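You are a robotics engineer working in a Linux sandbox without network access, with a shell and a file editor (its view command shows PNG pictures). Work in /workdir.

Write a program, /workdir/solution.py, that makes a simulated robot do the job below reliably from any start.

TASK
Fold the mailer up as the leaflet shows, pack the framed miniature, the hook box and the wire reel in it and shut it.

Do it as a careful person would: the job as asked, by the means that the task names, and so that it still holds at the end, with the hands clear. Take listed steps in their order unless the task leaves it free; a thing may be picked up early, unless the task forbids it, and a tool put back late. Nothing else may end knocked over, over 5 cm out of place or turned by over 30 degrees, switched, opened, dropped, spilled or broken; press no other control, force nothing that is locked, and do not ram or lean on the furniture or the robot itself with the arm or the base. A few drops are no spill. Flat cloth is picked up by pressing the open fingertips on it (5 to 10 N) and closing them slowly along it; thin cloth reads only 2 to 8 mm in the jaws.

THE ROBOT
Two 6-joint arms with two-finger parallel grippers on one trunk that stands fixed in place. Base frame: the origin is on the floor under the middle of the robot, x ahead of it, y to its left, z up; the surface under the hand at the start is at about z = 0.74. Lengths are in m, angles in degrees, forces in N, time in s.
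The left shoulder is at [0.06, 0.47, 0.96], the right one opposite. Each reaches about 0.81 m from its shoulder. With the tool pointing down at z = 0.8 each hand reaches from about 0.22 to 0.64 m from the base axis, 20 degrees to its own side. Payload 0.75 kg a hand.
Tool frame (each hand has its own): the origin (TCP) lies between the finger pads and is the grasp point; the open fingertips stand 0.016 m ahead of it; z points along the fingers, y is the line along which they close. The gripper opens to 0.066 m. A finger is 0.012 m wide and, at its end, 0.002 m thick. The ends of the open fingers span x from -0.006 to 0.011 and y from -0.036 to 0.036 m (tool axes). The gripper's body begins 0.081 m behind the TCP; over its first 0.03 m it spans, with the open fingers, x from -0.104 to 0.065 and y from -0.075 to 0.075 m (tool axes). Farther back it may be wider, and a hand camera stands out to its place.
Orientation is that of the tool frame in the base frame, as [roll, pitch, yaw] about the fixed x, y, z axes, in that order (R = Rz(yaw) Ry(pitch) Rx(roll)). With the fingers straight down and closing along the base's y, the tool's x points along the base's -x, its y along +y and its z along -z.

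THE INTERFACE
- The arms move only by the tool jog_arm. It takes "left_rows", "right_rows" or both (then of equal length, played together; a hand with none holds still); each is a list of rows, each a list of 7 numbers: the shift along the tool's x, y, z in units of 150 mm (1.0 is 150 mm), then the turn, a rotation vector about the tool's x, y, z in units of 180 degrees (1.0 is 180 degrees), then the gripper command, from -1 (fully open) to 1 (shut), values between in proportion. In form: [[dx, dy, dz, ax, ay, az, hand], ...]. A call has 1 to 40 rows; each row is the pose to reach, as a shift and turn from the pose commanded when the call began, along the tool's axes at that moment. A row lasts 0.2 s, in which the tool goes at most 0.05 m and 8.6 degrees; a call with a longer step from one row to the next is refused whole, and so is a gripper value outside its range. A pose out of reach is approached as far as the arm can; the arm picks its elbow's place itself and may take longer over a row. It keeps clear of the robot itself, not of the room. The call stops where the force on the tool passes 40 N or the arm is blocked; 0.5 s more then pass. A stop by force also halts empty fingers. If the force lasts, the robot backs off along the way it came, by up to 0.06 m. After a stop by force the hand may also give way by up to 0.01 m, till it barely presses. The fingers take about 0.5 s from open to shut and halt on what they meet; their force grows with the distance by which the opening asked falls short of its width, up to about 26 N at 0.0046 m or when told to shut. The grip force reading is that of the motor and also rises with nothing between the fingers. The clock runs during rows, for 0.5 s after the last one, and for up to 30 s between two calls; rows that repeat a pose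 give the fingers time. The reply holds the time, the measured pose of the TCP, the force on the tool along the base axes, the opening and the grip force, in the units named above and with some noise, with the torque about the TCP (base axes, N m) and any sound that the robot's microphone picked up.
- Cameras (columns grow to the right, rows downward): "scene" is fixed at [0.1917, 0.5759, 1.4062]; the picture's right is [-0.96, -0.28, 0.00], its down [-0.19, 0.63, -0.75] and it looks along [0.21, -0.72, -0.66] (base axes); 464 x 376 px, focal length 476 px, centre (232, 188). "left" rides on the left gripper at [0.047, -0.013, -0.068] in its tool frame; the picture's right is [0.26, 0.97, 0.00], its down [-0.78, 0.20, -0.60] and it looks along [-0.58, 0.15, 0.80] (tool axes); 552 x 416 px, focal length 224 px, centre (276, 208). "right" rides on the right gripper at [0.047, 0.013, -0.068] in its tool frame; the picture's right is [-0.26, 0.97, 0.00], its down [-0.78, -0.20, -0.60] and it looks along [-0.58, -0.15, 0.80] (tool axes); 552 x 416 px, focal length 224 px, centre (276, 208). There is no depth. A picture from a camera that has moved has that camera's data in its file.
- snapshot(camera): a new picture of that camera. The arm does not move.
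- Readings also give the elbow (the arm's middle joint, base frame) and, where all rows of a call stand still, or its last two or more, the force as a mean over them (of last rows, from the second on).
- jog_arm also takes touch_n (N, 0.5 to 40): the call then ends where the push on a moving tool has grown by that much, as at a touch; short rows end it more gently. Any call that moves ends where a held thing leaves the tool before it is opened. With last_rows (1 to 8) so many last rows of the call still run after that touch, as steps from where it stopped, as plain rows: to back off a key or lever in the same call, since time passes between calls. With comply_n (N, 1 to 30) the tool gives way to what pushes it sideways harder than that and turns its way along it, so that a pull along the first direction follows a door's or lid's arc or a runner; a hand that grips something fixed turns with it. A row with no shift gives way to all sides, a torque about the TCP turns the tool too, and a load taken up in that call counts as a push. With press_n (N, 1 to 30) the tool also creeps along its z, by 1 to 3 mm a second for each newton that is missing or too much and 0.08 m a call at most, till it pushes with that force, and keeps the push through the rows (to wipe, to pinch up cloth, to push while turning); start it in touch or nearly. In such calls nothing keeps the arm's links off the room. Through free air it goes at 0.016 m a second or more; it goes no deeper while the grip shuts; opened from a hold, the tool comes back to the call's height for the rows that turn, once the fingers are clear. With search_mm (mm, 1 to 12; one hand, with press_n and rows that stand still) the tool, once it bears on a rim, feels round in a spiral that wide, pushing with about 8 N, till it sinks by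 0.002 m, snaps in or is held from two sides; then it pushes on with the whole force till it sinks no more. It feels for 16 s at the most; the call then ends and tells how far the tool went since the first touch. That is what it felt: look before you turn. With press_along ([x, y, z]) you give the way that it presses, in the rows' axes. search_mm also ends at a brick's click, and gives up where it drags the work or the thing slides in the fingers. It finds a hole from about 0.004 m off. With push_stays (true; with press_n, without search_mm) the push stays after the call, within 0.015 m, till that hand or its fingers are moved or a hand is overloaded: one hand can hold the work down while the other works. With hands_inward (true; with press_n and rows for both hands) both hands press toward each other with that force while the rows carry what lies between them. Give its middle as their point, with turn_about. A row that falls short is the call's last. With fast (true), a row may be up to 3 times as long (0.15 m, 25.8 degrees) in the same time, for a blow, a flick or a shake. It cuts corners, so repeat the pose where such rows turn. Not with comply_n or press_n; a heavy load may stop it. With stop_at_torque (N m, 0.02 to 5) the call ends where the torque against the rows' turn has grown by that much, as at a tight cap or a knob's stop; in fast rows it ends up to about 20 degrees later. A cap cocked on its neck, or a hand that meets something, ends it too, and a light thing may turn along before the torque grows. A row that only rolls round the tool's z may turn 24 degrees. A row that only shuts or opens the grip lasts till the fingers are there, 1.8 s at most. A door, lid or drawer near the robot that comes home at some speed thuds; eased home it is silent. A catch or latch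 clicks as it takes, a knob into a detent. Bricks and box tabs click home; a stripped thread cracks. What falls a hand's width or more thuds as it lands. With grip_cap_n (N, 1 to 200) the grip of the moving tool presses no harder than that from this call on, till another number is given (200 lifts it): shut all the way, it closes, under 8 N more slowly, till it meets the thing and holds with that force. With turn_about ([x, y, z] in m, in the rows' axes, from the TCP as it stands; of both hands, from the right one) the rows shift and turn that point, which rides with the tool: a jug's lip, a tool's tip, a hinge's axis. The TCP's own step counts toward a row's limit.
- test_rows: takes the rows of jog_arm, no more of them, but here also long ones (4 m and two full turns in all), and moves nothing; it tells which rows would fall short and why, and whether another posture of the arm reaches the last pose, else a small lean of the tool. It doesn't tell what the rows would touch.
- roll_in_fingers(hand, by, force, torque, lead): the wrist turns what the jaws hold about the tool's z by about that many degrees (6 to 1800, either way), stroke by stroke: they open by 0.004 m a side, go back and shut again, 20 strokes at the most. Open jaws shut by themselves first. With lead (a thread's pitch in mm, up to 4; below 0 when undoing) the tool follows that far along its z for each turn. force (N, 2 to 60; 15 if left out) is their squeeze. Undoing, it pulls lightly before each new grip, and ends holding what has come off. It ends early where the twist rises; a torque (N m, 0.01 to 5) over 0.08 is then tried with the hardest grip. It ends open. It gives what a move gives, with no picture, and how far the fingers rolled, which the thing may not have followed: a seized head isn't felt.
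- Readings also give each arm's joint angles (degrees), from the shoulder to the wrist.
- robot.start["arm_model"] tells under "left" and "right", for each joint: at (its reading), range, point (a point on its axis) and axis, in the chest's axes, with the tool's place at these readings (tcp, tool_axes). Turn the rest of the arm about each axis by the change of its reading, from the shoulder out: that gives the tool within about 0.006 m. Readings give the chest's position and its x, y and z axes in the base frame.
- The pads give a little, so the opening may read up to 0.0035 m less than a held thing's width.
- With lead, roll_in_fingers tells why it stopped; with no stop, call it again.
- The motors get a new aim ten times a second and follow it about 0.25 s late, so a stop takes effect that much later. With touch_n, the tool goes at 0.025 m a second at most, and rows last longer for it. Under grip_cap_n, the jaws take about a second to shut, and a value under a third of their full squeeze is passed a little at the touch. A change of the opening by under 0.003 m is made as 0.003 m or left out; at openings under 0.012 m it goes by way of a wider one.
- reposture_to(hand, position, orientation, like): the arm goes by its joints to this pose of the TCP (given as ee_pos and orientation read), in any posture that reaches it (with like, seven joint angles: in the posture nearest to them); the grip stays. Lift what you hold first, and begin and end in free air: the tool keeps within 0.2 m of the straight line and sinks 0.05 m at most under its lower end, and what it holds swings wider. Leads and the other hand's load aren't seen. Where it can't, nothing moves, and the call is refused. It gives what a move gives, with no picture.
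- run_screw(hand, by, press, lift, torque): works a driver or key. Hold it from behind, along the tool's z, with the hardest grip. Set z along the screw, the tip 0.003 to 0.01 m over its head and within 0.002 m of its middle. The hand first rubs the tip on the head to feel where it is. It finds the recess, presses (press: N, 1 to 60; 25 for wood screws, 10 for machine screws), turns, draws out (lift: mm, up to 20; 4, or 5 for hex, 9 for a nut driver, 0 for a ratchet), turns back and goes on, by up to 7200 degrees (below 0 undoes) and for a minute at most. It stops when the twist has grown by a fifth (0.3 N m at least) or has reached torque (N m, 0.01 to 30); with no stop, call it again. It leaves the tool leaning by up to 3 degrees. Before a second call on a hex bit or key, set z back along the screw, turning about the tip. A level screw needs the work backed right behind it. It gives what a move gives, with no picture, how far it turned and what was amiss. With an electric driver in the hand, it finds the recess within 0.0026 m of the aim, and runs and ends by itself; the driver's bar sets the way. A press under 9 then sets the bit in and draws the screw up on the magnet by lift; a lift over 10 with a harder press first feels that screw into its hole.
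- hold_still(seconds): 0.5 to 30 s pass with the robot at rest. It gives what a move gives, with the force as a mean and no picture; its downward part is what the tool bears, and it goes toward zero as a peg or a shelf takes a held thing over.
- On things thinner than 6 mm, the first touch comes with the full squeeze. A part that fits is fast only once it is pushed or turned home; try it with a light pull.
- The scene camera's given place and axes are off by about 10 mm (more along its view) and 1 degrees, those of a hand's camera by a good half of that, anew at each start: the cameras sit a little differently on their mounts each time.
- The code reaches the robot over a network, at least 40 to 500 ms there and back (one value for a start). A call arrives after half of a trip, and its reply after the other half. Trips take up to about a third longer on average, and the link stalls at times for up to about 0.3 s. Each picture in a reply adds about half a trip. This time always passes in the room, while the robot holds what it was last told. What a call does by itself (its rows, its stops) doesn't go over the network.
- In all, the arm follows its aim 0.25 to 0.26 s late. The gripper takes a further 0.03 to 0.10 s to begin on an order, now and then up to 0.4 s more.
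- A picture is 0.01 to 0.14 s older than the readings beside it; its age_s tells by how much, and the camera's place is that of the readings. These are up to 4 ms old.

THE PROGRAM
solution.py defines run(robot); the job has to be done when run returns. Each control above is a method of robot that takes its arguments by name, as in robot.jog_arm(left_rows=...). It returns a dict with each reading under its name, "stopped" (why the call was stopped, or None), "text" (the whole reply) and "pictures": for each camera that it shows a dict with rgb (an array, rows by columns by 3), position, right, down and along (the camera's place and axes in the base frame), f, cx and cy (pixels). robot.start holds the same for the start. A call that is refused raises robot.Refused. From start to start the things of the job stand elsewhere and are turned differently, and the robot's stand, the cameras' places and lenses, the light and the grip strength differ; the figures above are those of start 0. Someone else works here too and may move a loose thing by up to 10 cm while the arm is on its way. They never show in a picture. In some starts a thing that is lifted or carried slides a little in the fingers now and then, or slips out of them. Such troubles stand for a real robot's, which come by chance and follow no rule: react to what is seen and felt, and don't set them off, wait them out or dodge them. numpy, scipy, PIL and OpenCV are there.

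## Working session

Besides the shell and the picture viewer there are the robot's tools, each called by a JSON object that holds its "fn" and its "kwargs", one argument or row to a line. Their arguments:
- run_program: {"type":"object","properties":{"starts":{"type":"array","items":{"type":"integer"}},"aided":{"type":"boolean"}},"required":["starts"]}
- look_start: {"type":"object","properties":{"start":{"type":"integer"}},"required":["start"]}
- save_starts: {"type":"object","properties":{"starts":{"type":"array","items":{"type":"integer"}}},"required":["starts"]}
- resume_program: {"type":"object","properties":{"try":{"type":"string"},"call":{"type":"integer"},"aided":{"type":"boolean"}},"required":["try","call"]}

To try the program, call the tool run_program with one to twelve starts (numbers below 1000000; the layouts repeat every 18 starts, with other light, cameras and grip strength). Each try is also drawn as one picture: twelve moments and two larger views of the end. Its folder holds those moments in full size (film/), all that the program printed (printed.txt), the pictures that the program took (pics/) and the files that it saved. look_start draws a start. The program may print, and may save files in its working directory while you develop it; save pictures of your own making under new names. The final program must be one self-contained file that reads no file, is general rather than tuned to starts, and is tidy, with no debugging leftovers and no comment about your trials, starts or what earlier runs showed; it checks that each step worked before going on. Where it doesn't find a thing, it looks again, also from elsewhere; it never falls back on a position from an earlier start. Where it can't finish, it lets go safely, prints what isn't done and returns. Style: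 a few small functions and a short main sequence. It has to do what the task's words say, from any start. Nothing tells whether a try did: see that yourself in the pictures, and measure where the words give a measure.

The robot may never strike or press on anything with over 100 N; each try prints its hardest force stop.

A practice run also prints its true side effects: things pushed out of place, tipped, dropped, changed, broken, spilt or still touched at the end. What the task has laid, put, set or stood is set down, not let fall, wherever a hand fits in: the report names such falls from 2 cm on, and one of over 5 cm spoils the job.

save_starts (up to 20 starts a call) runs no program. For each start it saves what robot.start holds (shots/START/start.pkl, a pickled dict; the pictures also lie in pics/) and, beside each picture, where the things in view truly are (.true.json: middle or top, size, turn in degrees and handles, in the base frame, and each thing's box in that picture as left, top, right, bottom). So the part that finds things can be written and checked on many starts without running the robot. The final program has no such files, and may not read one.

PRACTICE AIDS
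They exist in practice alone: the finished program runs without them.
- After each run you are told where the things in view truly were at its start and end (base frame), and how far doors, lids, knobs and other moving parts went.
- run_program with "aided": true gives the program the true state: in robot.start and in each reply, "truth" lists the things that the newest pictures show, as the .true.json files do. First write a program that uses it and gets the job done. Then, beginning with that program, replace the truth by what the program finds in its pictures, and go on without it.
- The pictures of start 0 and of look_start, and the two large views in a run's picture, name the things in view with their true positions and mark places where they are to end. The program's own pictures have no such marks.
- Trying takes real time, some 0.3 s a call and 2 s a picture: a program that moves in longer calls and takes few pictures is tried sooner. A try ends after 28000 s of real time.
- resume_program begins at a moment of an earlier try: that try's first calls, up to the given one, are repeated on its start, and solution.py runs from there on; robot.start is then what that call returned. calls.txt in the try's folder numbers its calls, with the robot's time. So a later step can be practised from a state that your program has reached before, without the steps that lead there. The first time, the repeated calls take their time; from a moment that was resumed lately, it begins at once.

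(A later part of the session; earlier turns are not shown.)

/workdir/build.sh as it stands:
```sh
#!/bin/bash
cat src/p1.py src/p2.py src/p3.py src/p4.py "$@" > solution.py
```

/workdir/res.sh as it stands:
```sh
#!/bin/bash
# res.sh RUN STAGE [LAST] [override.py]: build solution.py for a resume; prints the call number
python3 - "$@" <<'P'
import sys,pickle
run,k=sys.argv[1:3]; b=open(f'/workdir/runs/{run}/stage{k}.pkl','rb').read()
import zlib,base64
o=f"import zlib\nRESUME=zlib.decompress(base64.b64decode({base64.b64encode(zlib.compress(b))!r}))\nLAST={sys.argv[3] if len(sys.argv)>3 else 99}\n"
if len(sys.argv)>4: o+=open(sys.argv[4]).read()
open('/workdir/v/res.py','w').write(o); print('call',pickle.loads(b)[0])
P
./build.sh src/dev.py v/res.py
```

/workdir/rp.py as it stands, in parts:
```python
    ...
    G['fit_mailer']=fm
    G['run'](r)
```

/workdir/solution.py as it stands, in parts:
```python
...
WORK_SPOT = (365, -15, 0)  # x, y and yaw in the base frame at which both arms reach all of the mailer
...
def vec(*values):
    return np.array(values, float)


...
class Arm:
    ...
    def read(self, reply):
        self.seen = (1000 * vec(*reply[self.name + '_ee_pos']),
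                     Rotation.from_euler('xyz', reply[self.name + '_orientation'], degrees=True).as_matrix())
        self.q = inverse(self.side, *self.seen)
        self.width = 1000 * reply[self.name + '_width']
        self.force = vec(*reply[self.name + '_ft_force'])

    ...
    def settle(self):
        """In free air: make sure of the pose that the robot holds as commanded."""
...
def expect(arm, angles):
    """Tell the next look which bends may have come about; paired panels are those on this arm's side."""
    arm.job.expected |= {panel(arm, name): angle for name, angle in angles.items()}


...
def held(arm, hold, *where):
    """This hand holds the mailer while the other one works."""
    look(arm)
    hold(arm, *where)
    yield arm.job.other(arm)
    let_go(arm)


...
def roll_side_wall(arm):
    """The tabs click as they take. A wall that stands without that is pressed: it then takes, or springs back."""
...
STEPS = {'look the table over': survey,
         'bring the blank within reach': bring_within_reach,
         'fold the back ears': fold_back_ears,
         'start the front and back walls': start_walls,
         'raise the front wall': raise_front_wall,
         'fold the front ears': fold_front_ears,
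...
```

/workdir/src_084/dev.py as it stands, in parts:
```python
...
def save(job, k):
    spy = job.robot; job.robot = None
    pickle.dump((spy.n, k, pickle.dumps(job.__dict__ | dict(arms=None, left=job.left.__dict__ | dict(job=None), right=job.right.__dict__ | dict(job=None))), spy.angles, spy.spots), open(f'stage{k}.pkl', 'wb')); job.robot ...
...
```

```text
truly, at the end (base frame, m): mailer middle [0.372, -0.017, 0.741], turned -90.0 degrees; framed miniature middle [0.38, 0.02, 0.751], turned 0.0 degrees; mailer inside top [0.376, -0.017, 0.743], turned -90.0 degrees; hook box middle [0.401, -0.054, 0.751], turned -91.0 degrees; wire reel middle [0.358, -0.057, 0.751], turned -69.0 degrees; mailer left wall top middle [0.372, 0.084, 0.805], turned to 82.7 degrees (shut 90.0, open 0.0); mailer right wall top middle [0.373, -0.117, 0.805], turned to 86.2 degrees (shut 90.0, open 0.0); mailer left outer wall middle [0.372, 0.087, 0.773], turned to 89.6 degrees (shut 90.0, open 0.0); mailer right outer wall middle [0.373, -0.12, 0.773], turned to 89.6 degrees (shut 90.0, open 0.0); mailer left inner wall middle [0.372, 0.08, 0.774], turned to 96.6 degrees (shut 90.0, open 0.0); mailer left lid wing middle [0.374, 0.073, 0.779], turned to 96.6 degrees (shut 90.0, open 0.0); mailer right inner wall middle [0.373, -0.113, 0.774], turned to 93.1 degrees (shut 90.0, open 0.0); mailer right lid wing middle [0.374, -0.106, 0.779], turned to 97.3 degrees (shut 90.0, open 0.0); mailer right back ear middle [0.402, -0.117, 0.771], turned to 89.5 degrees (shut 90.0, open 0.0); mailer lid middle [0.373, -0.017, 0.802], turned to 91.5 degrees (shut 90.0, open 0.0); mailer front wall middle [0.318, -0.017, 0.773], turned to 89.3 degrees (shut 90.0, open 0.0)
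truly, parts that move: mailer left outer wall turns from 90 (shut) to 0 (open) degrees: -0 at the start, -0.1 to 90.4 on the way, 89.6 at the end; mailer left back ear turns from 90 (shut) to 0 (open) degrees: 0 at the start, 0 to 153.5 on the way, 89.5 at the end; mailer left wall top turns from 90 (shut) to 0 (open) degrees: 0 at the start, -0.1 to 91.7 on the way, 82.7 at the end; mailer left front ear turns from 90 (shut) to 0 (open) degrees: -0 at the start, -13.4 to 154.8 on the way, 89.5 at the end; mailer back wall turns from 90 (shut) to 0 (open) degrees: -0 at the start, -0 to 92.5 on the way, 91 at the end; mailer left inner wall turns from 90 (shut) to 0 (open) degrees: 0 at the start, -0.1 to 109.9 on the way, 96.6 at the end; mailer front wall turns from 90 (shut) to 0 (open) degrees: -0 at the start, -0 to 141.4 on the way, 89.3 at the end; mailer left lid wing turns from 90 (shut) to 0 (open) degrees: 0 at the start, -1.5 to 164 on the way, 96.6 at the end
The mailer is folded, packed and shut.

start 1055: the program ran to its end; ended at 1588 s after 797 calls; force stops 0; side effects: none; picture: runs/086_start1055/film.png
truly, at the start (base frame, m): mailer middle [0.376, 0.04, 0.741], turned -100.0 degrees; framed miniature middle [0.559, 0.278, 0.748], turned -90.0 degrees; mailer inside top [0.38, 0.039, 0.743], turned -100.0 degrees; hook box middle [0.418, -0.303, 0.748], turned 45.0 degrees; wire reel middle [0.321, -0.324, 0.748], turned -10.0 degrees; mailer right inner wall middle [0.341, -0.161, 0.741], turned to 0.0 degrees (shut 90.0, open 0.0); mailer right wall top middle [0.347, -0.127, 0.741], turned to 0.0 degrees (shut 90.0, open 0.0); mailer right outer wall middle [0.353, -0.093, 0.741], turned to -0.0 degrees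 (shut 90.0, open 0.0); mailer right back ear middle [0.438, -0.096, 0.741], turned to 0.0 degrees (shut 90.0, open 0.0); mailer right front ear middle [0.272, -0.067, 0.741], turned to -0.0 degrees (shut 90.0, open 0.0); mailer left front ear middle [0.315, 0.176, 0.741], turned to -0.0 degrees (shut 90.0, open 0.0); mailer front wall middle [0.292, 0.055, 0.741], turned to 0.0 degrees (shut 90.0, open 0.0); mailer left outer wall middle [0.4, 0.173, 0.741], turned to -0.0 degrees (shut 90.0, open 0.0); mailer right lid wing middle [0.523, -0.103, 0.741], turned to 0.0 degrees (shut 90.0, open 0.0); mailer left wall top middle [0.406, 0.207, 0.741], turned to 0.0 degrees (shut 90.0, open 0.0); mailer left inner wall middle [0.412, 0.241, 0.741], turned to 0.0 degrees (shut 90.0, open 0.0)
truly, at the end (base frame, m): mailer middle [0.369, -0.019, 0.741], turned -90.0 degrees; framed miniature middle [0.371, 0.015, 0.751], turned 179.0 degrees; mailer inside top [0.373, -0.019, 0.743], turned -90.0 degrees; hook box middle [0.399, -0.055, 0.751], turned 90.0 degrees; wire reel middle [0.355, -0.059, 0.751], turned -9.0 degrees; mailer right wall top middle [0.369, -0.119, 0.805], turned to 78.6 degrees (shut 90.0, open 0.0); mailer left wall top middle [0.369, 0.082, 0.805], turned to 79.2 degrees (shut 90.0, open 0.0); mailer right outer wall middle [0.369, -0.122, 0.773], turned to 89.7 degrees (shut 90.0, open 0.0); mailer left outer wall middle [0.369, 0.085, 0.773], turned to 89.7 degrees (shut 90.0, open 0.0); mailer right inner wall middle [0.369, -0.115, 0.775], turned to 100.7 degrees (shut 90.0, open 0.0); mailer right lid wing middle [0.37, -0.108, 0.779], turned to 97.6 degrees (shut 90.0, open 0.0); mailer left inner wall middle [0.369, 0.078, 0.775],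 turned to 100.1 degrees (shut 90.0, open 0.0); mailer left lid wing middle [0.371, 0.07, 0.779], turned to 98.9 degrees (shut 90.0, open 0.0); mailer lid middle [0.369, -0.019, 0.802], turned to 91.4 degrees (shut 90.0, open 0.0); mailer front wall middle [0.315, -0.018, 0.773], turned to 89.3 degrees (shut 90.0, open 0.0); mailer tuck flap middle [0.318, -0.018, 0.772], turned to 88.1 degrees (shut 90.0, open 0.0)
truly, parts that move: mailer right inner wall turns from 90 (shut) to 0 (open) degrees: 0 at the start, 0 to 111.2 on the way, 100.7 at the end; mailer right wall top turns from 90 (shut) to 0 (open) degrees: 0 at the start, 0 to 87.5 on the way, 78.6 at the end; mailer right outer wall turns from 90 (shut) to 0 (open) degrees: -0 at the start, -0.1 to 90.5 on the way, 89.7 at the end; mailer right back ear turns from 90 (shut) to 0 (open) degrees: 0 at the start, 0 to 153.6 on the way, 89.5 at the end; mailer right front ear turns from 90 (shut) to 0 (open) degrees: -0 at the start, -14.5 to 150.2 on the way, 89.5 at the end; mailer left front ear turns from 90 (shut) to 0 (open) degrees: -0 at the start, -14.5 to 153.9 on the way, 89.5 at the end; mailer front wall turns from 90 (shut) to 0 (open) degrees: 0 at the start, 0 to 141.9 on the way, 89.3 at the end; mailer left outer wall turns from 90 (shut) to 0 (open) degrees: -0 at the start, -0.1 to 90.8 on the way, 89.7 at the end
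The mailer is folded, packed and shut.

start 1056: the program ran to its end; ended at 1632 s after 787 calls; force stops 0; side effects: none; picture: runs/086_start1056/film.png
truly, at the start (base frame, m): mailer middle [0.364, 0.034, 0.741], turned -95.0 degrees; framed miniature middle [0.494, 0.285, 0.748], turned -132.0 degrees; mailer inside top [0.368, 0.033, 0.743], turned -95.0 degrees; hook box middle [0.426, -0.427, 0.748], turned 130.0 degrees; wire reel middle [0.395, -0.274, 0.748], turned -78.0 degrees; mailer left outer wall middle [0.376, 0.168, 0.741], turned to -0.0 degrees (shut 90.0, open 0.0); mailer left front ear middle [0.292, 0.165, 0.741], turned to -0.0 degrees (shut 90.0, open 0.0); mailer front wall middle [0.279, 0.042, 0.741], turned to 0.0 degrees (shut 90.0, open 0.0); mailer left wall top middle [0.38, 0.203, 0.741], turned to 0.0 degrees (shut 90.0, open 0.0); mailer left back ear middle [0.459, 0.149, 0.741], turned to 0.0 degrees (shut 90.0, open 0.0); mailer back wall middle [0.449, 0.026, 0.741], turned to -0.0 degrees (shut 90.0, open 0.0); mailer left inner wall middle [0.383, 0.237, 0.741], turned to 0.0 degrees (shut 90.0, open 0.0); mailer right front ear middle [0.268, -0.082, 0.741], turned to -0.0 degrees (shut 90.0, open 0.0); mailer right outer wall middle [0.351, -0.101, 0.741], turned to -0.0 degrees (shut 90.0, open 0.0); mailer right inner wall middle [0.345, -0.17, 0.741], turned to 0.0 degrees (shut 90.0, open 0.0); mailer left lid wing middle [0.543, 0.133, 0.741], turned to 0.0 degrees (shut 90.0, open 0.0)
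truly, at the end (base frame, m): mailer middle [0.377, -0.015, 0.741], turned -90.0 degrees; framed miniature middle [0.38, 0.02, 0.751], turned -180.0 degrees; mailer inside top [0.381, -0.015, 0.743], turned -90.0 degrees; hook box middle [0.41, -0.049, 0.751], turned -90.0 degrees; wire reel middle [0.362, -0.053, 0.751], turned -78.0 degrees; mailer right wall top middle [0.377, -0.115, 0.805], turned to 78.9 degrees (shut 90.0, open 0.0); mailer left wall top middle [0.377, 0.085, 0.805], turned to 80.4 degrees (shut 90.0, open 0.0); mailer right outer wall middle [0.377, -0.118, 0.773], turned to 89.7 degrees (shut 90.0, open 0.0); mailer left outer wall middle [0.377, 0.089, 0.773], turned to 89.6 degrees (shut 90.0, open 0.0); mailer right inner wall middle [0.377, -0.111, 0.775], turned to 100.3 degrees (shut 90.0, open 0.0); mailer left inner wall middle [0.377, 0.082, 0.775], turned to 98.9 degrees (shut 90.0, open 0.0); mailer right lid wing middle [0.379, -0.104, 0.779], turned to 98.0 degrees (shut 90.0, open 0.0); mailer left lid wing middle [0.378, 0.075, 0.779], turned to 95.4 degrees (shut 90.0, open 0.0); mailer lid middle [0.377, -0.015, 0.802], turned to 91.5 degrees (shut 90.0, open 0.0); mailer front wall middle [0.323, -0.015, 0.773], turned to 89.3 degrees (shut 90.0, open 0.0); mailer tuck flap middle [0.326, -0.015, 0.772], turned to 88.1 degrees (shut 90.0, open 0.0)
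truly, parts that move: mailer left outer wall turns from 90 (shut) to 0 (open) degrees: -0 at the start, -0.1 to 90.9 on the way, 89.6 at the end; mailer left front ear turns from 90 (shut) to 0 (open) degrees: -0 at the start, -17.2 to 153.9 on the way, 89.5 at the end; mailer front wall turns from 90 (shut) to 0 (open) degrees: 0 at the start, 0 to 142.7 on the way, 89.3 at the end; mailer left wall top turns from 90 (shut) to 0 (open) degrees: 0 at the start, 0 to 87.5 on the way, 80.4 at the end; mailer left back ear turns from 90 (shut) to 0 (open) degrees: 0 at the start, 0 to 154.7 on the way, 89.5 at the end; mailer back wall turns from 90 (shut) to 0 (open) degrees: -0 at the start, -0 to 92.5 on the way, 91.1 at the end; mailer left inner wall turns from 90 (shut) to 0 (open) degrees: 0 at the start, 0 to 111 on the way, 98.9 at the end; mailer right front ear turns from 90 (shut) to 0 (open) degrees: -0 at the start, -17.2 to 152 on the way, 89.5 at the end
The mailer is folded, packed and shut.

start 1057: the program ran to its end; ended at 1585 s after 790 calls; force stops 0; side effects: none; picture: runs/086_start1057/film.png
truly, at the start (base frame, m): mailer middle [0.373, -0.07, 0.741], turned -112.0 degrees; framed miniature middle [0.577, 0.225, 0.748], turned 132.0 degrees; mailer inside top [0.377, -0.071, 0.743], turned -112.0 degrees; hook box middle [0.41, -0.302, 0.748], turned 94.0 degrees; wire reel middle [0.27, -0.367, 0.748], turned -136.0 degrees; mailer right back ear middle [0.404, -0.216, 0.741], turned to 0.0 degrees (shut 90.0, open 0.0); mailer right inner wall middle [0.295, -0.259, 0.741], turned to 0.0 degrees (shut 90.0, open 0.0); mailer right wall top middle [0.308, -0.227, 0.741], turned to 0.0 degrees (shut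 90.0, open 0.0); mailer right outer wall middle [0.322, -0.195, 0.741], turned to -0.0 degrees (shut 90.0, open 0.0); mailer right lid wing middle [0.486, -0.241, 0.741], turned to 0.0 degrees (shut 90.0, open 0.0); mailer left front ear middle [0.342, 0.076, 0.741], turned to -0.0 degrees (shut 90.0, open 0.0); mailer front wall middle [0.294, -0.038, 0.741], turned to 0.0 degrees (shut 90.0, open 0.0); mailer right front ear middle [0.248, -0.152, 0.741], turned to -0.0 degrees (shut 90.0, open 0.0); mailer back wall middle [0.452, -0.103, 0.741], turned to -0.0 degrees (shut 90.0, open 0.0); mailer left outer wall middle [0.424, 0.055, 0.741], turned to -0.0 degrees (shut 90.0, open 0.0); mailer lid middle [0.53, -0.134, 0.741], turned to -0.0 degrees (shut 90.0, open 0.0)
truly, at the end (base frame, m): mailer middle [0.365, -0.013, 0.741], turned -90.0 degrees; framed miniature middle [0.371, 0.023, 0.751], turned -179.0 degrees; mailer inside top [0.369, -0.013, 0.743], turned -90.0 degrees; hook box middle [0.399, -0.05, 0.751], turned 90.0 degrees; wire reel middle [0.348, -0.054, 0.751], turned -77.0 degrees; mailer left wall top middle [0.365, 0.087, 0.805], turned to 81.8 degrees (shut 90.0, open 0.0); mailer right wall top middle [0.366, -0.113, 0.805], turned to 81.5 degrees (shut 90.0, open 0.0); mailer left outer wall middle [0.365, 0.091, 0.773], turned to 89.6 degrees (shut 90.0, open 0.0); mailer right outer wall middle [0.366, -0.116, 0.773], turned to 89.6 degrees (shut 90.0, open 0.0); mailer left inner wall middle [0.365, 0.084, 0.774], turned to 97.4 degrees (shut 90.0, open 0.0); mailer left lid wing middle [0.366, 0.077, 0.779], turned to 95.3 degrees (shut 90.0, open 0.0); mailer right inner wall middle [0.366, -0.109, 0.775], turned to 97.8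 degrees (shut 90.0, open 0.0); mailer right lid wing middle [0.367, -0.102, 0.779], turned to 97.1 degrees (shut 90.0, open 0.0); mailer right back ear middle [0.396, -0.113, 0.771], turned to 89.5 degrees (shut 90.0, open 0.0); mailer lid middle [0.366, -0.013, 0.802], turned to 91.5 degrees (shut 90.0, open 0.0); mailer front wall middle [0.311, -0.013, 0.773], turned to 89.3 degrees (shut 90.0, open 0.0)
truly, parts that move: mailer right back ear turns from 90 (shut) to 0 (open) degrees: 0 at the start, 0 to 156.8 on the way, 89.5 at the end; mailer right inner wall turns from 90 (shut) to 0 (open) degrees: 0 at the start, -0.1 to 109.9 on the way, 97.8 at the end; mailer right wall top turns from 90 (shut) to 0 (open) degrees: 0 at the start, -0.1 to 86.6 on the way, 81.5 at the end; mailer right outer wall turns from 90 (shut) to 0 (open) degrees: -0 at the start, -0.1 to 90.5 on the way, 89.6 at the end; mailer right lid wing turns from 90 (shut) to 0 (open) degrees: 0 at the start, 0 to 165.3 on the way, 97.1 at the end; mailer left front ear turns from 90 (shut) to 0 (open) degrees: -0 at the start, -16.6 to 153.9 on the way, 89.5 at the end; mailer front wall turns from 90 (shut) to 0 (open) degrees: 0 at the start, 0 to 142.5 on the way, 89.3 at the end; mailer right front ear turns from 90 (shut) to 0 (open) degrees: -0 at the start, -16.6 to 153.8 on the way, 89.5 at the end
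The mailer is folded, packed and shut.

start 1058: the program ran to its end; ended at 1609 s after 826 calls; force stops 0; side effects: none; picture: runs/086_start1058/film.png
truly, at the start (base frame, m): mailer middle [0.412, -0.097, 0.741], turned -129.0 degrees; framed miniature middle [0.705, 0.265, 0.748], turned 75.0 degrees; mailer inside top [0.415, -0.099, 0.743], turned -129.0 degrees; hook box middle [0.404, -0.448, 0.748], turned 110.0 degrees; wire reel middle [0.568, -0.389, 0.748], turned 67.0 degrees; mailer left front ear middle [0.424, 0.053, 0.741], turned to -0.0 degrees (shut 90.0, open 0.0); mailer front wall middle [0.346, -0.043, 0.741], turned to 0.0 degrees (shut 90.0, open 0.0); mailer right lid wing middle [0.473, -0.292, 0.741], turned to 0.0 degrees (shut 90.0, open 0.0); mailer left outer wall middle [0.496, 0.009, 0.741], turned to -0.0 degrees (shut 90.0, open 0.0); mailer right back ear middle [0.401, -0.246, 0.741], turned to 0.0 degrees (shut 90.0, open 0.0); mailer left wall top middle [0.518, 0.036, 0.741], turned to 0.0 degrees (shut 90.0, open 0.0); mailer left inner wall middle [0.54, 0.063, 0.741], turned to 0.0 degrees (shut 90.0, open 0.0); mailer right inner wall middle [0.285, -0.256, 0.741], turned to 0.0 degrees (shut 90.0, open 0.0); mailer right wall top middle [0.306, -0.229, 0.741], turned to 0.0 degrees (shut 90.0, open 0.0); mailer right front ear middle [0.269, -0.141, 0.741], turned to -0.0 degrees (shut 90.0, open 0.0); mailer right outer wall middle [0.328, -0.202, 0.741], turned to -0.0 degrees (shut 90.0, open 0.0)
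truly, at the end (base frame, m): mailer middle [0.369, -0.012, 0.741], turned -90.0 degrees; framed miniature middle [0.372, 0.021, 0.751], turned 1.0 degrees; mailer inside top [0.373, -0.012, 0.743], turned -90.0 degrees; hook box middle [0.401, -0.046, 0.751], turned -90.0 degrees; wire reel middle [0.355, -0.052, 0.751], turned 92.0 degrees; mailer right wall top middle [0.37, -0.112, 0.805], turned to 84.6 degrees (shut 90.0, open 0.0); mailer left wall top middle [0.369, 0.088, 0.805], turned to 83.6 degrees (shut 90.0, open 0.0); mailer right outer wall middle [0.37, -0.115, 0.773], turned to 89.6 degrees (shut 90.0, open 0.0); mailer left outer wall middle [0.369, 0.092, 0.773], turned to 89.6 degrees (shut 90.0, open 0.0); mailer right inner wall middle [0.37, -0.108, 0.774], turned to 94.8 degrees (shut 90.0, open 0.0); mailer right lid wing middle [0.371, -0.1, 0.779], turned to 99.3 degrees (shut 90.0, open 0.0); mailer left inner wall middle [0.369, 0.085, 0.774], turned to 95.7 degrees (shut 90.0, open 0.0); mailer left lid wing middle [0.37, 0.078, 0.779], turned to 96.3 degrees (shut 90.0, open 0.0); mailer right back ear middle [0.4, -0.112, 0.771], turned to 89.5 degrees (shut 90.0, open 0.0); mailer lid middle [0.37, -0.012, 0.802], turned to 91.5 degrees (shut 90.0, open 0.0); mailer front wall middle [0.315, -0.012, 0.773], turned to 89.4 degrees (shut 90.0, open 0.0)
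truly, parts that move: mailer left front ear turns from 90 (shut) to 0 (open) degrees: -0 at the start, -16 to 154.1 on the way, 89.5 at the end; mailer front wall turns from 90 (shut) to 0 (open) degrees: 0 at the start, 0 to 142.3 on the way, 89.4 at the end; mailer right lid wing turns from 90 (shut) to 0 (open) degrees: 0 at the start, 0 to 168.9 on the way, 99.3 at the end; mailer left outer wall turns from 90 (shut) to 0 (open) degrees: -0 at the start, -0.1 to 90.4 on the way, 89.6 at the end; mailer right back ear turns from 90 (shut) to 0 (open) degrees: 0 at the start, 0 to 154.4 on the way, 89.5 at the end; mailer left wall top turns from 90 (shut) to 0 (open) degrees: 0 at the start, -0.2 to 92.6 on the way, 83.6 at the end; mailer left inner wall turns from 90 (shut) to 0 (open) degrees: 0 at the start, -0.3 to 111.4 on the way, 95.7 at the end; mailer right inner wall turns from 90 (shut) to 0 (open) degrees: 0 at the start, 0 to 103 on the way, 94.8 at the end
The mailer is folded, packed and shut.

start 1059: the program ran to its end; ended at 1619 s after 818 calls; force stops 0; side effects: none; picture: runs/086_start1059/film.png
truly, at the start (base frame, m): mailer middle [0.335, -0.147, 0.741], turned -87.0 degrees; framed miniature middle [0.483, 0.092, 0.748], turned -121.0 degrees; mailer inside top [0.339, -0.147, 0.743], turned -87.0 degrees; hook box middle [0.387, -0.427, 0.748], turned 168.0 degrees; wire reel middle [0.491, -0.365, 0.748], turned -72.0 degrees; mailer left outer wall middle [0.329, -0.012, 0.741], turned to -0.0 degrees (shut 90.0, open 0.0); mailer left front ear middle [0.245, -0.028, 0.741], turned to -0.0 degrees (shut 90.0, open 0.0); mailer left wall top middle [0.327, 0.022, 0.741], turned to 0.0 degrees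 (shut 90.0, open 0.0); mailer left inner wall middle [0.325, 0.057, 0.741], turned to 0.0 degrees (shut 90.0, open 0.0); mailer left back ear middle [0.413, -0.02, 0.741], turned to 0.0 degrees (shut 90.0, open 0.0); mailer front wall middle [0.25, -0.151, 0.741], turned to 0.0 degrees (shut 90.0, open 0.0); mailer back wall middle [0.421, -0.143, 0.741], turned to -0.0 degrees (shut 90.0, open 0.0); mailer left lid wing middle [0.499, -0.024, 0.741], turned to 0.0 degrees (shut 90.0, open 0.0); mailer right inner wall middle [0.345, -0.351, 0.741], turned to 0.0 degrees (shut 90.0, open 0.0); mailer right wall top middle [0.343, -0.317, 0.741], turned to 0.0 degrees (shut 90.0, open 0.0); mailer right front ear middle [0.257, -0.275, 0.741], turned to -0.0 degrees (shut 90.0, open 0.0)
truly, at the end (base frame, m): mailer middle [0.382, -0.009, 0.741], turned -91.0 degrees; framed miniature middle [0.386, 0.026, 0.751], turned 0.0 degrees; mailer inside top [0.386, -0.01, 0.743], turned -91.0 degrees; hook box middle [0.41, -0.045, 0.751], turned -92.0 degrees; wire reel middle [0.365, -0.049, 0.751], turned -52.0 degrees; mailer right wall top middle [0.38, -0.11, 0.805], turned to 79.2 degrees (shut 90.0, open 0.0); mailer left wall top middle [0.383, 0.091, 0.805], turned to 78.9 degrees (shut 90.0, open 0.0); mailer right outer wall middle [0.38, -0.113, 0.773], turned to 89.7 degrees (shut 90.0, open 0.0); mailer left outer wall middle [0.383, 0.094, 0.773], turned to 89.7 degrees (shut 90.0, open 0.0); mailer right inner wall middle [0.38, -0.106, 0.775], turned to 100.0 degrees (shut 90.0, open 0.0); mailer right lid wing middle [0.381, -0.099, 0.779], turned to 95.4 degrees (shut 90.0, open 0.0); mailer left inner wall middle [0.383, 0.087, 0.775], turned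 to 100.4 degrees (shut 90.0, open 0.0); mailer left lid wing middle [0.384, 0.08, 0.779], turned to 95.7 degrees (shut 90.0, open 0.0); mailer lid middle [0.382, -0.01, 0.802], turned to 91.5 degrees (shut 90.0, open 0.0); mailer front wall middle [0.327, -0.009, 0.773], turned to 89.4 degrees (shut 90.0, open 0.0); mailer tuck flap middle [0.33, -0.009, 0.772], turned to 88.1 degrees (shut 90.0, open 0.0)
truly, parts that move: mailer left outer wall turns from 90 (shut) to 0 (open) degrees: -0 at the start, -0.1 to 90.8 on the way, 89.7 at the end; mailer left front ear turns from 90 (shut) to 0 (open) degrees: -0 at the start, -20 to 146 on the way, 89.5 at the end; mailer left wall top turns from 90 (shut) to 0 (open) degrees: 0 at the start, 0 to 87.2 on the way, 78.9 at the end; mailer left inner wall turns from 90 (shut) to 0 (open) degrees: 0 at the start, 0 to 110.8 on the way, 100.4 at the end; mailer left back ear turns from 90 (shut) to 0 (open) degrees: 0 at the start, 0 to 154 on the way, 89.5 at the end; mailer front wall turns from 90 (shut) to 0 (open) degrees: 0 at the start, 0 to 143.8 on the way, 89.4 at the end; mailer back wall turns from 90 (shut) to 0 (open) degrees: -0 at the start, -0 to 91.2 on the way, 91 at the end; mailer left lid wing turns from 90 (shut) to 0 (open) degrees: 0 at the start, -1.6 to 162.6 on the way, 95.7 at the end
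The mailer is folded, packed and shut.

start 1060: the program ran to its end; ended at 1650 s after 813 calls; force stops 0; side effects: none; picture: runs/086_start1060/film.png
truly, at the start (base frame, m): mailer middle [0.339, -0.097, 0.741], turned -80.0 degrees; framed miniature middle [0.595, 0.259, 0.748], turned -6.0 degrees; mailer inside top [0.343, -0.096, 0.743], turned -80.0 degrees; hook box middle [0.519, -0.293, 0.748], turned 111.0 degrees; wire reel middle [0.62, -0.37, 0.748], turned -152.0 degrees; mailer right inner wall middle [0.375, -0.298, 0.741], turned to 0.0 degrees (shut 90.0, open 0.0); mailer right wall top middle [0.369, -0.264, 0.741], turned to 0.0 degrees (shut 90.0, open 0.0); mailer right outer wall middle [0.363, -0.23, 0.741], turned to -0.0 degrees (shut 90.0, open 0.0); mailer right back ear middle [0.444, -0.204, 0.741], turned to 0.0 degrees (shut 90.0, open 0.0); mailer left outer wall middle [0.315, 0.036, 0.741], turned to -0.0 degrees (shut 90.0, open 0.0); mailer left wall top middle [0.309, 0.07, 0.741], turned to 0.0 degrees (shut 90.0, open 0.0); mailer left back ear middle [0.4, 0.04, 0.741], turned to 0.0 degrees (shut 90.0, open 0.0); mailer left inner wall middle [0.303, 0.104, 0.741], turned to 0.0 degrees (shut 90.0, open 0.0); mailer right front ear middle [0.278, -0.234, 0.741], turned to -0.0 degrees (shut 90.0, open 0.0); mailer left front ear middle [0.235, 0.01, 0.741], turned to -0.0 degrees (shut 90.0, open 0.0); mailer left lid wing middle [0.486, 0.046, 0.741], turned to 0.0 degrees (shut 90.0, open 0.0)
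truly, at the end (base frame, m): mailer middle [0.368, -0.017, 0.741], turned -88.0 degrees; framed miniature middle [0.372, 0.018, 0.751], turned 2.0 degrees; mailer inside top [0.372, -0.017, 0.743], turned -88.0 degrees; hook box middle [0.401, -0.054, 0.751], turned -88.0 degrees; wire reel middle [0.354, -0.058, 0.751], turned -132.0 degrees; mailer left wall top middle [0.365, 0.083, 0.805], turned to 79.9 degrees (shut 90.0, open 0.0); mailer right wall top middle [0.371, -0.117, 0.805], turned to 82.6 degrees (shut 90.0, open 0.0); mailer left outer wall middle [0.365, 0.087, 0.773], turned to 89.6 degrees (shut 90.0, open 0.0); mailer right outer wall middle [0.371, -0.12, 0.773], turned to 89.6 degrees (shut 90.0, open 0.0); mailer left inner wall middle [0.365, 0.08, 0.775], turned to 99.4 degrees (shut 90.0, open 0.0); mailer left lid wing middle [0.366, 0.073, 0.779], turned to 96.3 degrees (shut 90.0, open 0.0); mailer right inner wall middle [0.371, -0.113, 0.774], turned to 96.7 degrees (shut 90.0, open 0.0); mailer right lid wing middle [0.372, -0.106, 0.779], turned to 97.3 degrees (shut 90.0, open 0.0); mailer lid middle [0.368, -0.017, 0.802], turned to 91.4 degrees (shut 90.0, open 0.0); mailer front wall middle [0.313, -0.018, 0.773], turned to 89.3 degrees (shut 90.0, open 0.0); mailer tuck flap middle [0.316, -0.018, 0.772], turned to 88.2 degrees (shut 90.0, open 0.0)
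truly, parts that move: mailer right inner wall turns from 90 (shut) to 0 (open) degrees: 0 at the start, -0.1 to 100 on the way, 96.7 at the end; mailer right wall top turns from 90 (shut) to 0 (open) degrees: 0 at the start, -0.1 to 98.9 on the way, 82.6 at the end; mailer right outer wall turns from 90 (shut) to 0 (open) degrees: -0 at the start, -0.1 to 90.4 on the way, 89.6 at the end; mailer right back ear turns from 90 (shut) to 0 (open) degrees: 0 at the start, 0 to 152.2 on the way, 89.5 at the end; mailer left outer wall turns from 90 (shut) to 0 (open) degrees: -0 at the start, -0.1 to 90.4 on the way, 89.6 at the end; mailer left wall top turns from 90 (shut) to 0 (open) degrees: 0 at the start, 0 to 90.4 on the way, 79.9 at the end; mailer left back ear turns from 90 (shut) to 0 (open) degrees: 0 at the start, 0 to 155.1 on the way, 89.5 at the end; mailer left inner wall turns from 90 (shut) to 0 (open) degrees: 0 at the start, 0 to 112.5 on the way, 99.4 at the end
The mailer is folded, packed and shut.
```

View /workdir/runs/086_start1051/film.png

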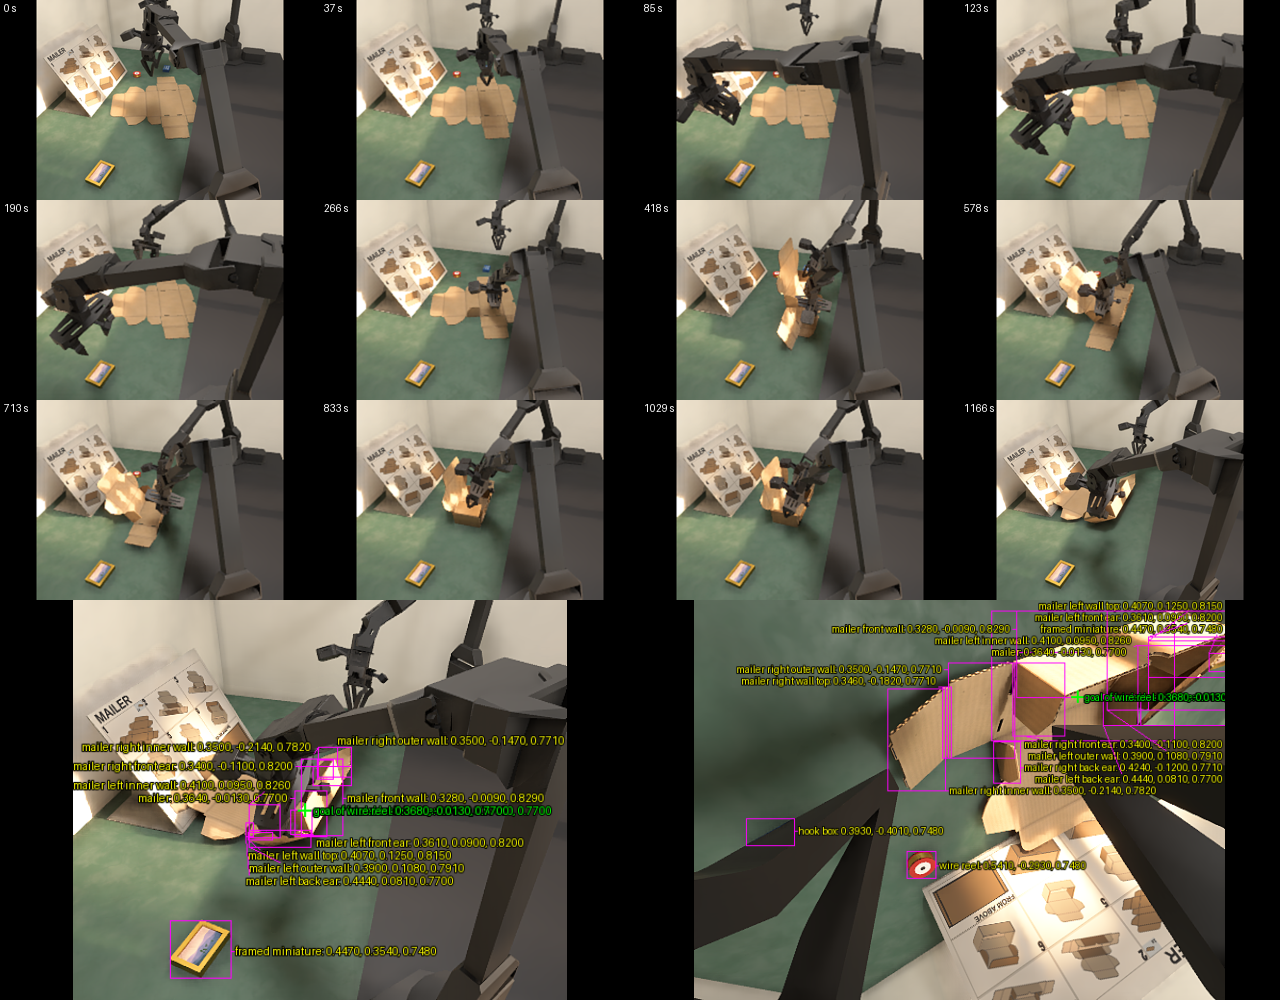

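```bash
cd /workdir && ls runs/086_start1051/pics | grep png | tail -32 | tr '\n' ' '; python3 -c "
from PIL import Image,ImageDraw
import glob
fs=sorted(glob.glob('runs/086_start1051/pics/*.png'))
fs=[f for f in fs if 425<int(f.split('/')[-1][:3])][:15]
W=Image.new('RGB',(552*3,416*((len(fs)+2)//3)))
for i,f in enumerate(fs):
    im=Image.open(f); ImageDraw.Draw(im).text((5,5),f.split('/')[-1],fill=(255,255,0)); W.paste(im,(552*(i%3),416*(i//3)))
W.save('v/m1051.png')
"; grep -n snapshot runs/086_start1051/calls.txt | tail -28 | tr '\n' ';'
```

```text
302_left.png 307_right.png 311_right.png 325_right.png 328_right.png 332_right.png 346_right.png 360_right.png 364_right.png 370_left.png 384_left.png 388_left.png 395_right.png 405_right.png 408_right.png 417_right.png 425_left.png 434_left.png 437_left.png 448_right.png 456_left.png 466_left.png 476_left.png 514_left.png 547_left.png 580_left.png 593_right.png 596_right.png 601_right.png 615_right.png 618_right.png 624_right.png 283:283 564.2 s snapshot;287:287 571.6 s snapshot;300:300 600.8 s snapshot;313:313 630.3 s snapshot;317:317 638.1 s snapshot;322:322 647.2 s snapshot;335:335 676.6 s snapshot;339:339 684.4 s snapshot;346:346 696.8 s snapshot;355:355 720.7 s snapshot;358:358 726.4 s snapshot;367:367 744.1 s snapshot;374:374 756.2 s snapshot;383:383 780.0 s snapshot;386:386 785.7 s snapshot;396:396 804.8 s snapshot;404:404 817.8 s snapshot;413:413 842.4 s snapshot;423:423 876.1 s snapshot;459:459 944.4 s snapshot;491:491 1011.4 s snapshot;523:523 1075.5 s snapshot;535:535 1092.1 s snapshot;538:538 1098.6 s snapshot;543:543 1109.5 s snapshot;557:557 1129.8 s snapshot;560:560 1136.4 s snapshot;565:565 1147.0 s snapshot;
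```

View /workdir/v/m1051.png

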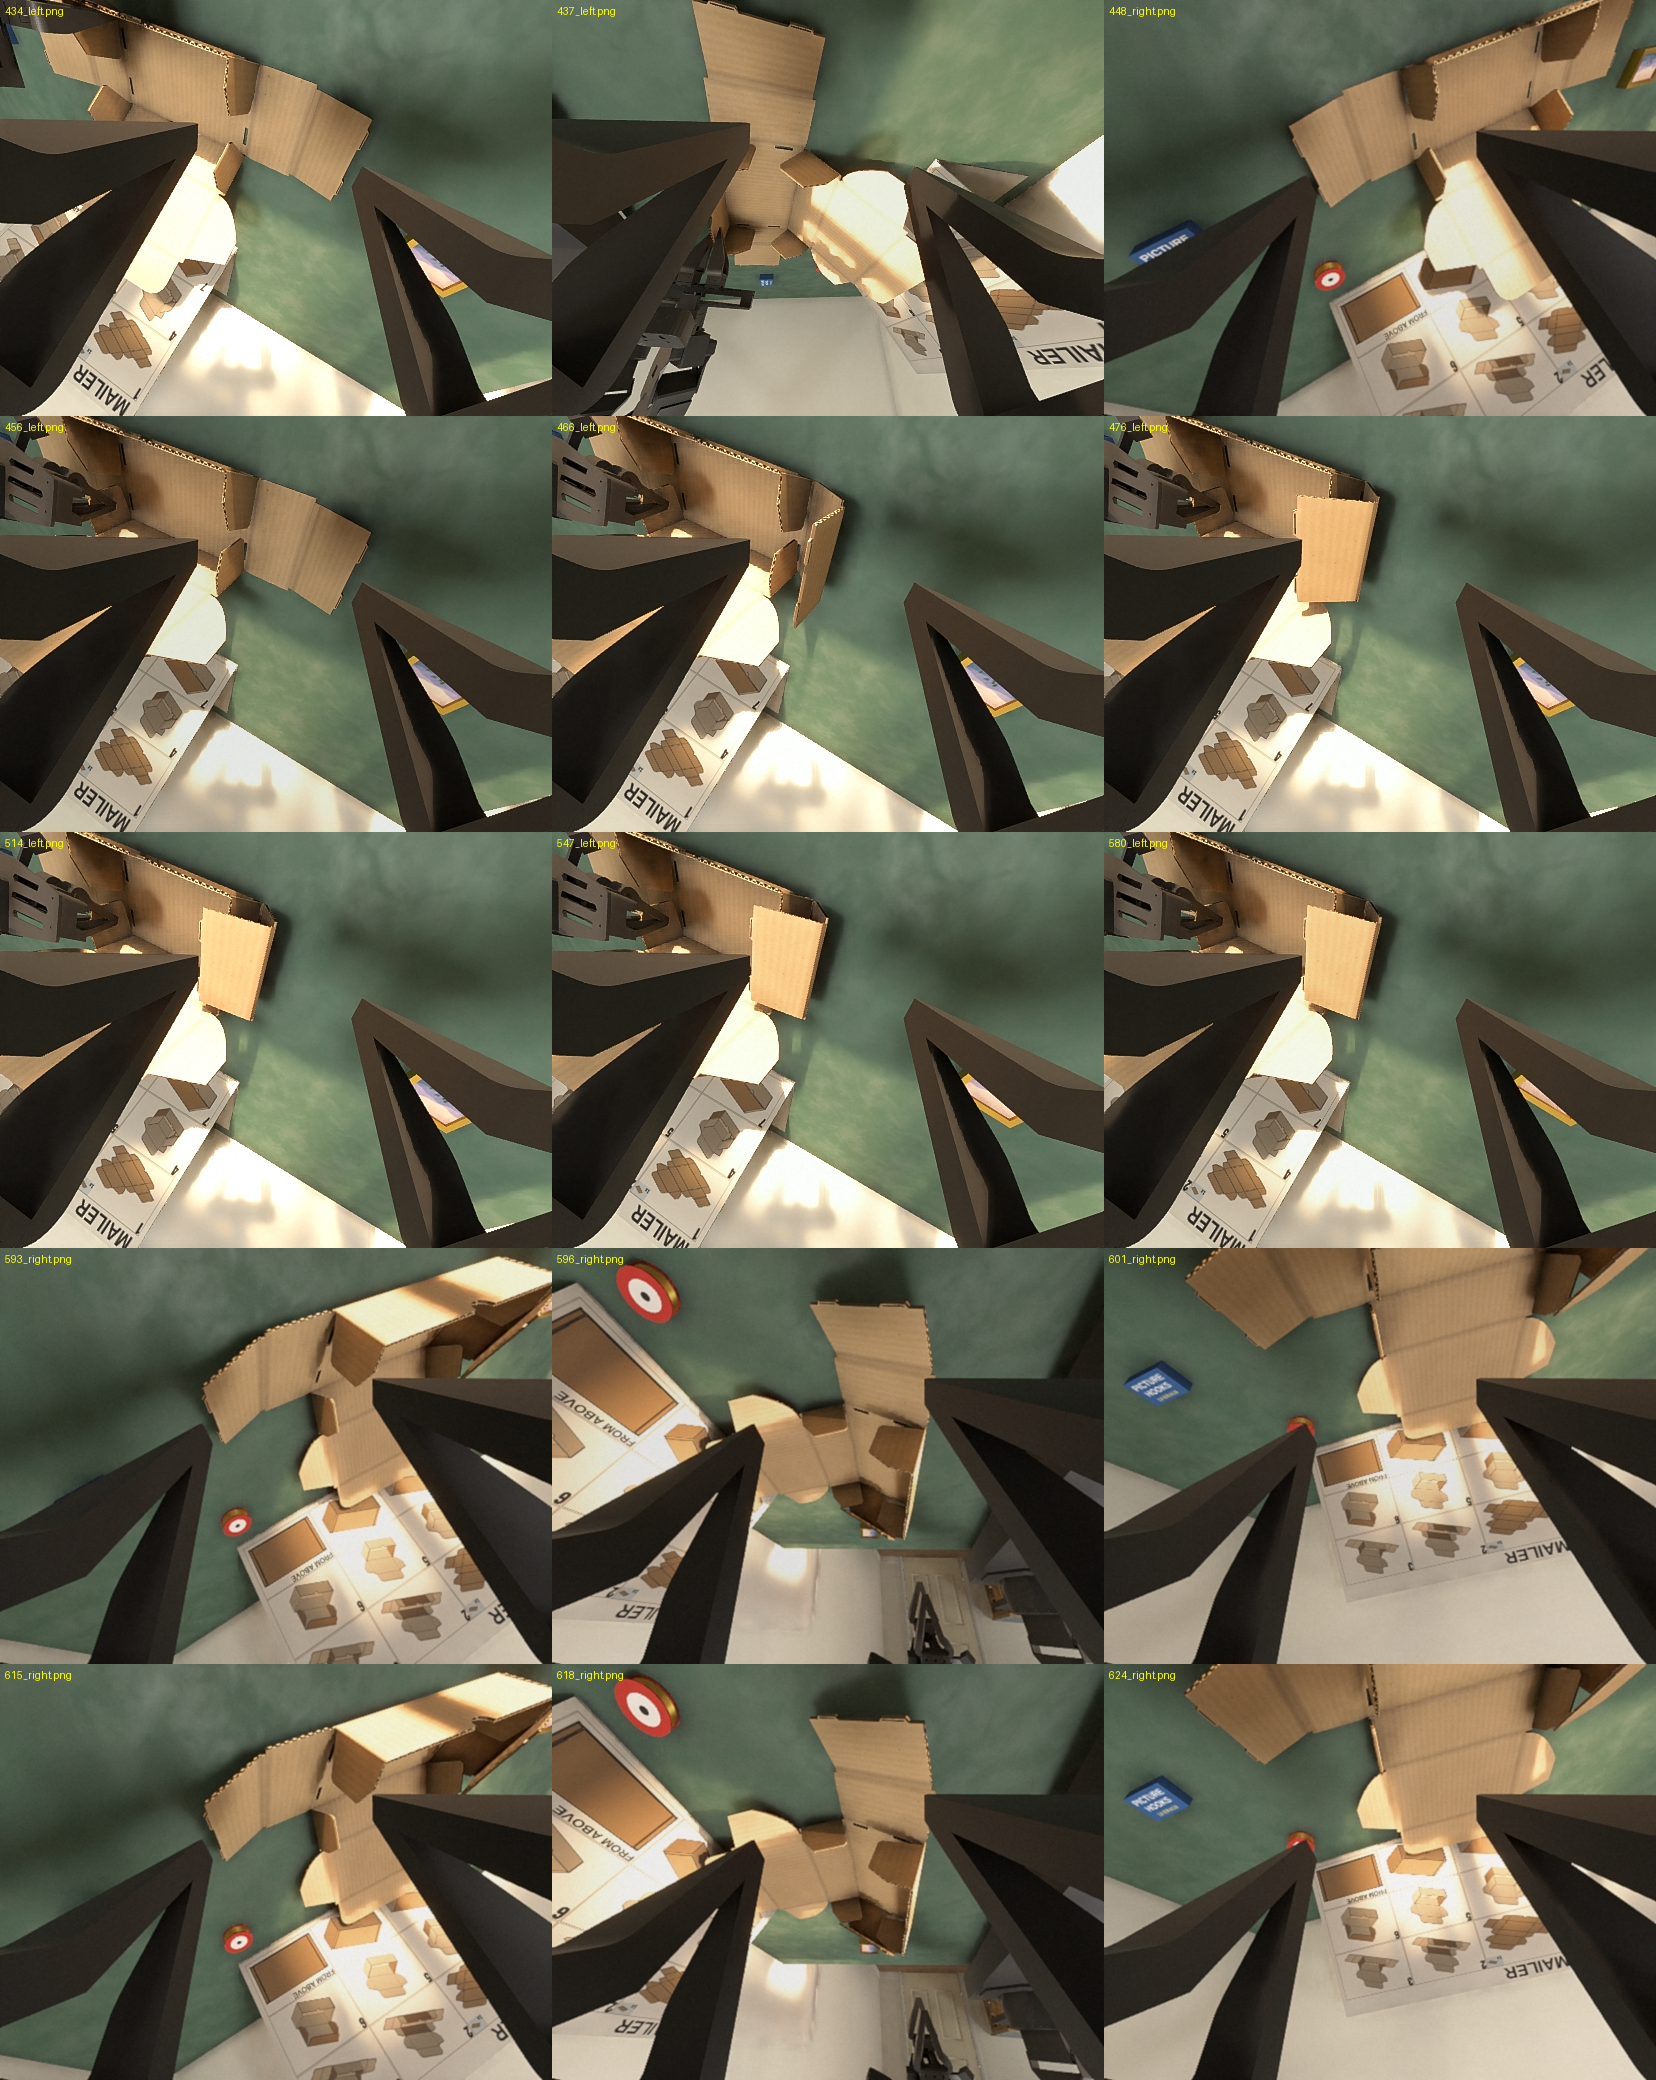

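{"fn": "save_starts", "kwargs": {
  "starts": [1051]
}}

```text
shots/1051: start.pkl, pics/000_scene.true.json, pics/000_right.true.json, pics/000_left.true.json
```

```bash
cd /workdir && sed -i "s/^    G\['run'\](r)/    if os.environ.get('SAVE'):\n        def stop(job):\n            job.robot=None; st=job.__dict__|dict(arms=None,left=job.left.__dict__|dict(job=None),right=job.right.__dict__|dict(job=None))\n            pickle.dump((int(os.environ['SAVE']),6,pickle.dumps(st),{},{}),open(f'\/workdir\/runs\/{run}\/stage6.pkl','wb')); print('saved',r.last); sys.exit()\n        G['STEPS']['roll the side walls over']=stop\n    G['run'](r)/" rp.py && SAVE=394 python3 rp.py 086_start1051 v/final_084.py | tail -5; sed -n 388,398p runs/086_start1051/calls.txt
cat > v/ov.py <<'P'
TRIES=1
_steps=STEPS['roll the side walls over']
def _s(job):
    spy=job.robot
    for a in job.arms: a.read(spy.start); a.settle()
    job.frames=(vec(*WORK_SPOT),vec(*WORK_SPOT))
    with held(job.right, raise_back_wall) as arm:
        roll_side_wall(arm)
STEPS['roll the side walls over']=lambda job:(expect(job.right,{'back':46}),_s(job))
P
./res.sh 086_start1051 6 6 v/ov.py; python3 -c "compile(open('solution.py').read(),'s','exec')"
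```

```text
408_right.json 2 [369.6 -12.   -0.2] {'right front ear': 92} 299
417_right.json 1 [370.6 -14.4  -0.6] {} 210
425_left.json 1 [367.8 -14.5  -0.3] {} 145
437_left.json 2 [368.5 -16.   -0.6] {'left front ear': 92} 302
saved 437_left.json
388 791.2 s jog_arm
389 793.2 s jog_arm
390 794.7 s jog_arm
391 795.8 s jog_arm
392 797.9 s jog_arm
393 799.4 s jog_arm
394 803.5 s jog_arm
395 804.6 s hold_still
396 804.8 s snapshot
397 808.2 s jog_arm
398 810.5 s jog_arm
call 394
```

{"fn": "resume_program", "kwargs": {
  "try": "086_start1051",
  "call": 394,
  "aided": true
}}

```text
start 1051: the program ran to its end; ended at 1092 s after 139 calls; force stops 0; side effects: none; picture: runs/088_start1051/film.png
truly, at the start (base frame, m): mailer middle [0.305, -0.096, 0.741], turned -71.0 degrees; framed miniature middle [0.447, 0.354, 0.748], turned -100.0 degrees; mailer inside top [0.309, -0.095, 0.743], turned -71.0 degrees; hook box middle [0.393, -0.401, 0.748], turned 93.0 degrees; wire reel middle [0.541, -0.293, 0.748], turned 27.0 degrees; mailer left back ear middle [0.345, 0.048, 0.741], turned to 0.0 degrees (shut 90.0, open 0.0); mailer left lid wing middle [0.428, 0.068, 0.741], turned to 0.0 degrees (shut 90.0, open 0.0); mailer left outer wall middle [0.261, 0.032, 0.741], turned to -0.0 degrees (shut 90.0, open 0.0); mailer left wall top middle [0.25, 0.065, 0.741], turned to 0.0 degrees (shut 90.0, open 0.0); mailer back wall middle [0.386, -0.068, 0.741], turned to -0.0 degrees (shut 90.0, open 0.0); mailer left inner wall middle [0.239, 0.097, 0.741], turned to 0.0 degrees (shut 90.0, open 0.0); mailer right inner wall middle [0.371, -0.289, 0.741], turned to 0.0 degrees (shut 90.0, open 0.0); mailer right wall top middle [0.36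, -0.257, 0.741], turned to 0.0 degrees (shut 90.0, open 0.0); mailer lid middle [0.465, -0.041, 0.741], turned to -0.0 degrees (shut 90.0, open 0.0); mailer right outer wall middle [0.348, -0.224, 0.741], turned to -0.0 degrees (shut 90.0, open 0.0); mailer right back ear middle [0.424, -0.186, 0.741], turned to 0.0 degrees (shut 90.0, open 0.0)
truly, at the end (base frame, m): mailer middle [0.364, -0.013, 0.77], turned -96.0 degrees; framed miniature middle [0.447, 0.354, 0.748], turned -100.0 degrees; mailer inside top [0.368, -0.014, 0.769], turned -96.0 degrees; hook box middle [0.393, -0.401, 0.748], turned 93.0 degrees; wire reel middle [0.541, -0.293, 0.748], turned 27.0 degrees; mailer left wall top middle [0.408, 0.125, 0.815], turned to 40.8 degrees (shut 90.0, open 0.0); mailer left front ear middle [0.362, 0.09, 0.819], turned to 85.3 degrees (shut 90.0, open 0.0); mailer right inner wall middle [0.348, -0.214, 0.782], turned to 21.7 degrees (shut 90.0, open 0.0); mailer right front ear middle [0.34, -0.11, 0.82], turned to 92.5 degrees (shut 90.0, open 0.0); mailer left inner wall middle [0.412, 0.095, 0.826], turned to 69.1 degrees (shut 90.0, open 0.0); mailer right wall top middle [0.346, -0.182, 0.771], turned to 1.0 degrees (shut 90.0, open 0.0); mailer left outer wall middle [0.391, 0.108, 0.791], turned to 51.6 degrees (shut 90.0, open 0.0); mailer right outer wall middle [0.349, -0.147, 0.771], turned to 0.4 degrees (shut 90.0, open 0.0); mailer right back ear middle [0.423, -0.121, 0.771], turned to 87.4 degrees (shut 90.0, open 0.0); mailer left back ear middle [0.446, 0.08, 0.77], turned to 86.3 degrees (shut 90.0, open 0.0); mailer front wall middle [0.329, -0.009, 0.828], turned to 77.0 degrees (shut 90.0, open 0.0)
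truly, parts that move: mailer left back ear turns from 90 (shut) to 0 (open) degrees: 0 at the start, 0 to 158.5 on the way, 86.3 at the end; mailer left lid wing turns from 90 (shut) to 0 (open) degrees: 0 at the start, 0 to 0 on the way, -0 at the end; mailer left outer wall turns from 90 (shut) to 0 (open) degrees: -0 at the start, -0.1 to 92.4 on the way, 51.6 at the end; mailer left wall top turns from 90 (shut) to 0 (open) degrees: 0 at the start, -0.2 to 73.5 on the way, 40.8 at the end; mailer back wall turns from 90 (shut) to 0 (open) degrees: -0 at the start, -0 to 92.5 on the way, 43 at the end; mailer left inner wall turns from 90 (shut) to 0 (open) degrees: 0 at the start, -0.3 to 119.7 on the way, 69.1 at the end; mailer right inner wall turns from 90 (shut) to 0 (open) degrees: 0 at the start, -0.1 to 47.5 on the way, 21.7 at the end; mailer right wall top turns from 90 (shut) to 0 (open) degrees: 0 at the start, -0.1 to 9.3 on the way, 1 at the end
6 TROUBLE the left outer wall panel is not bent far enough
```

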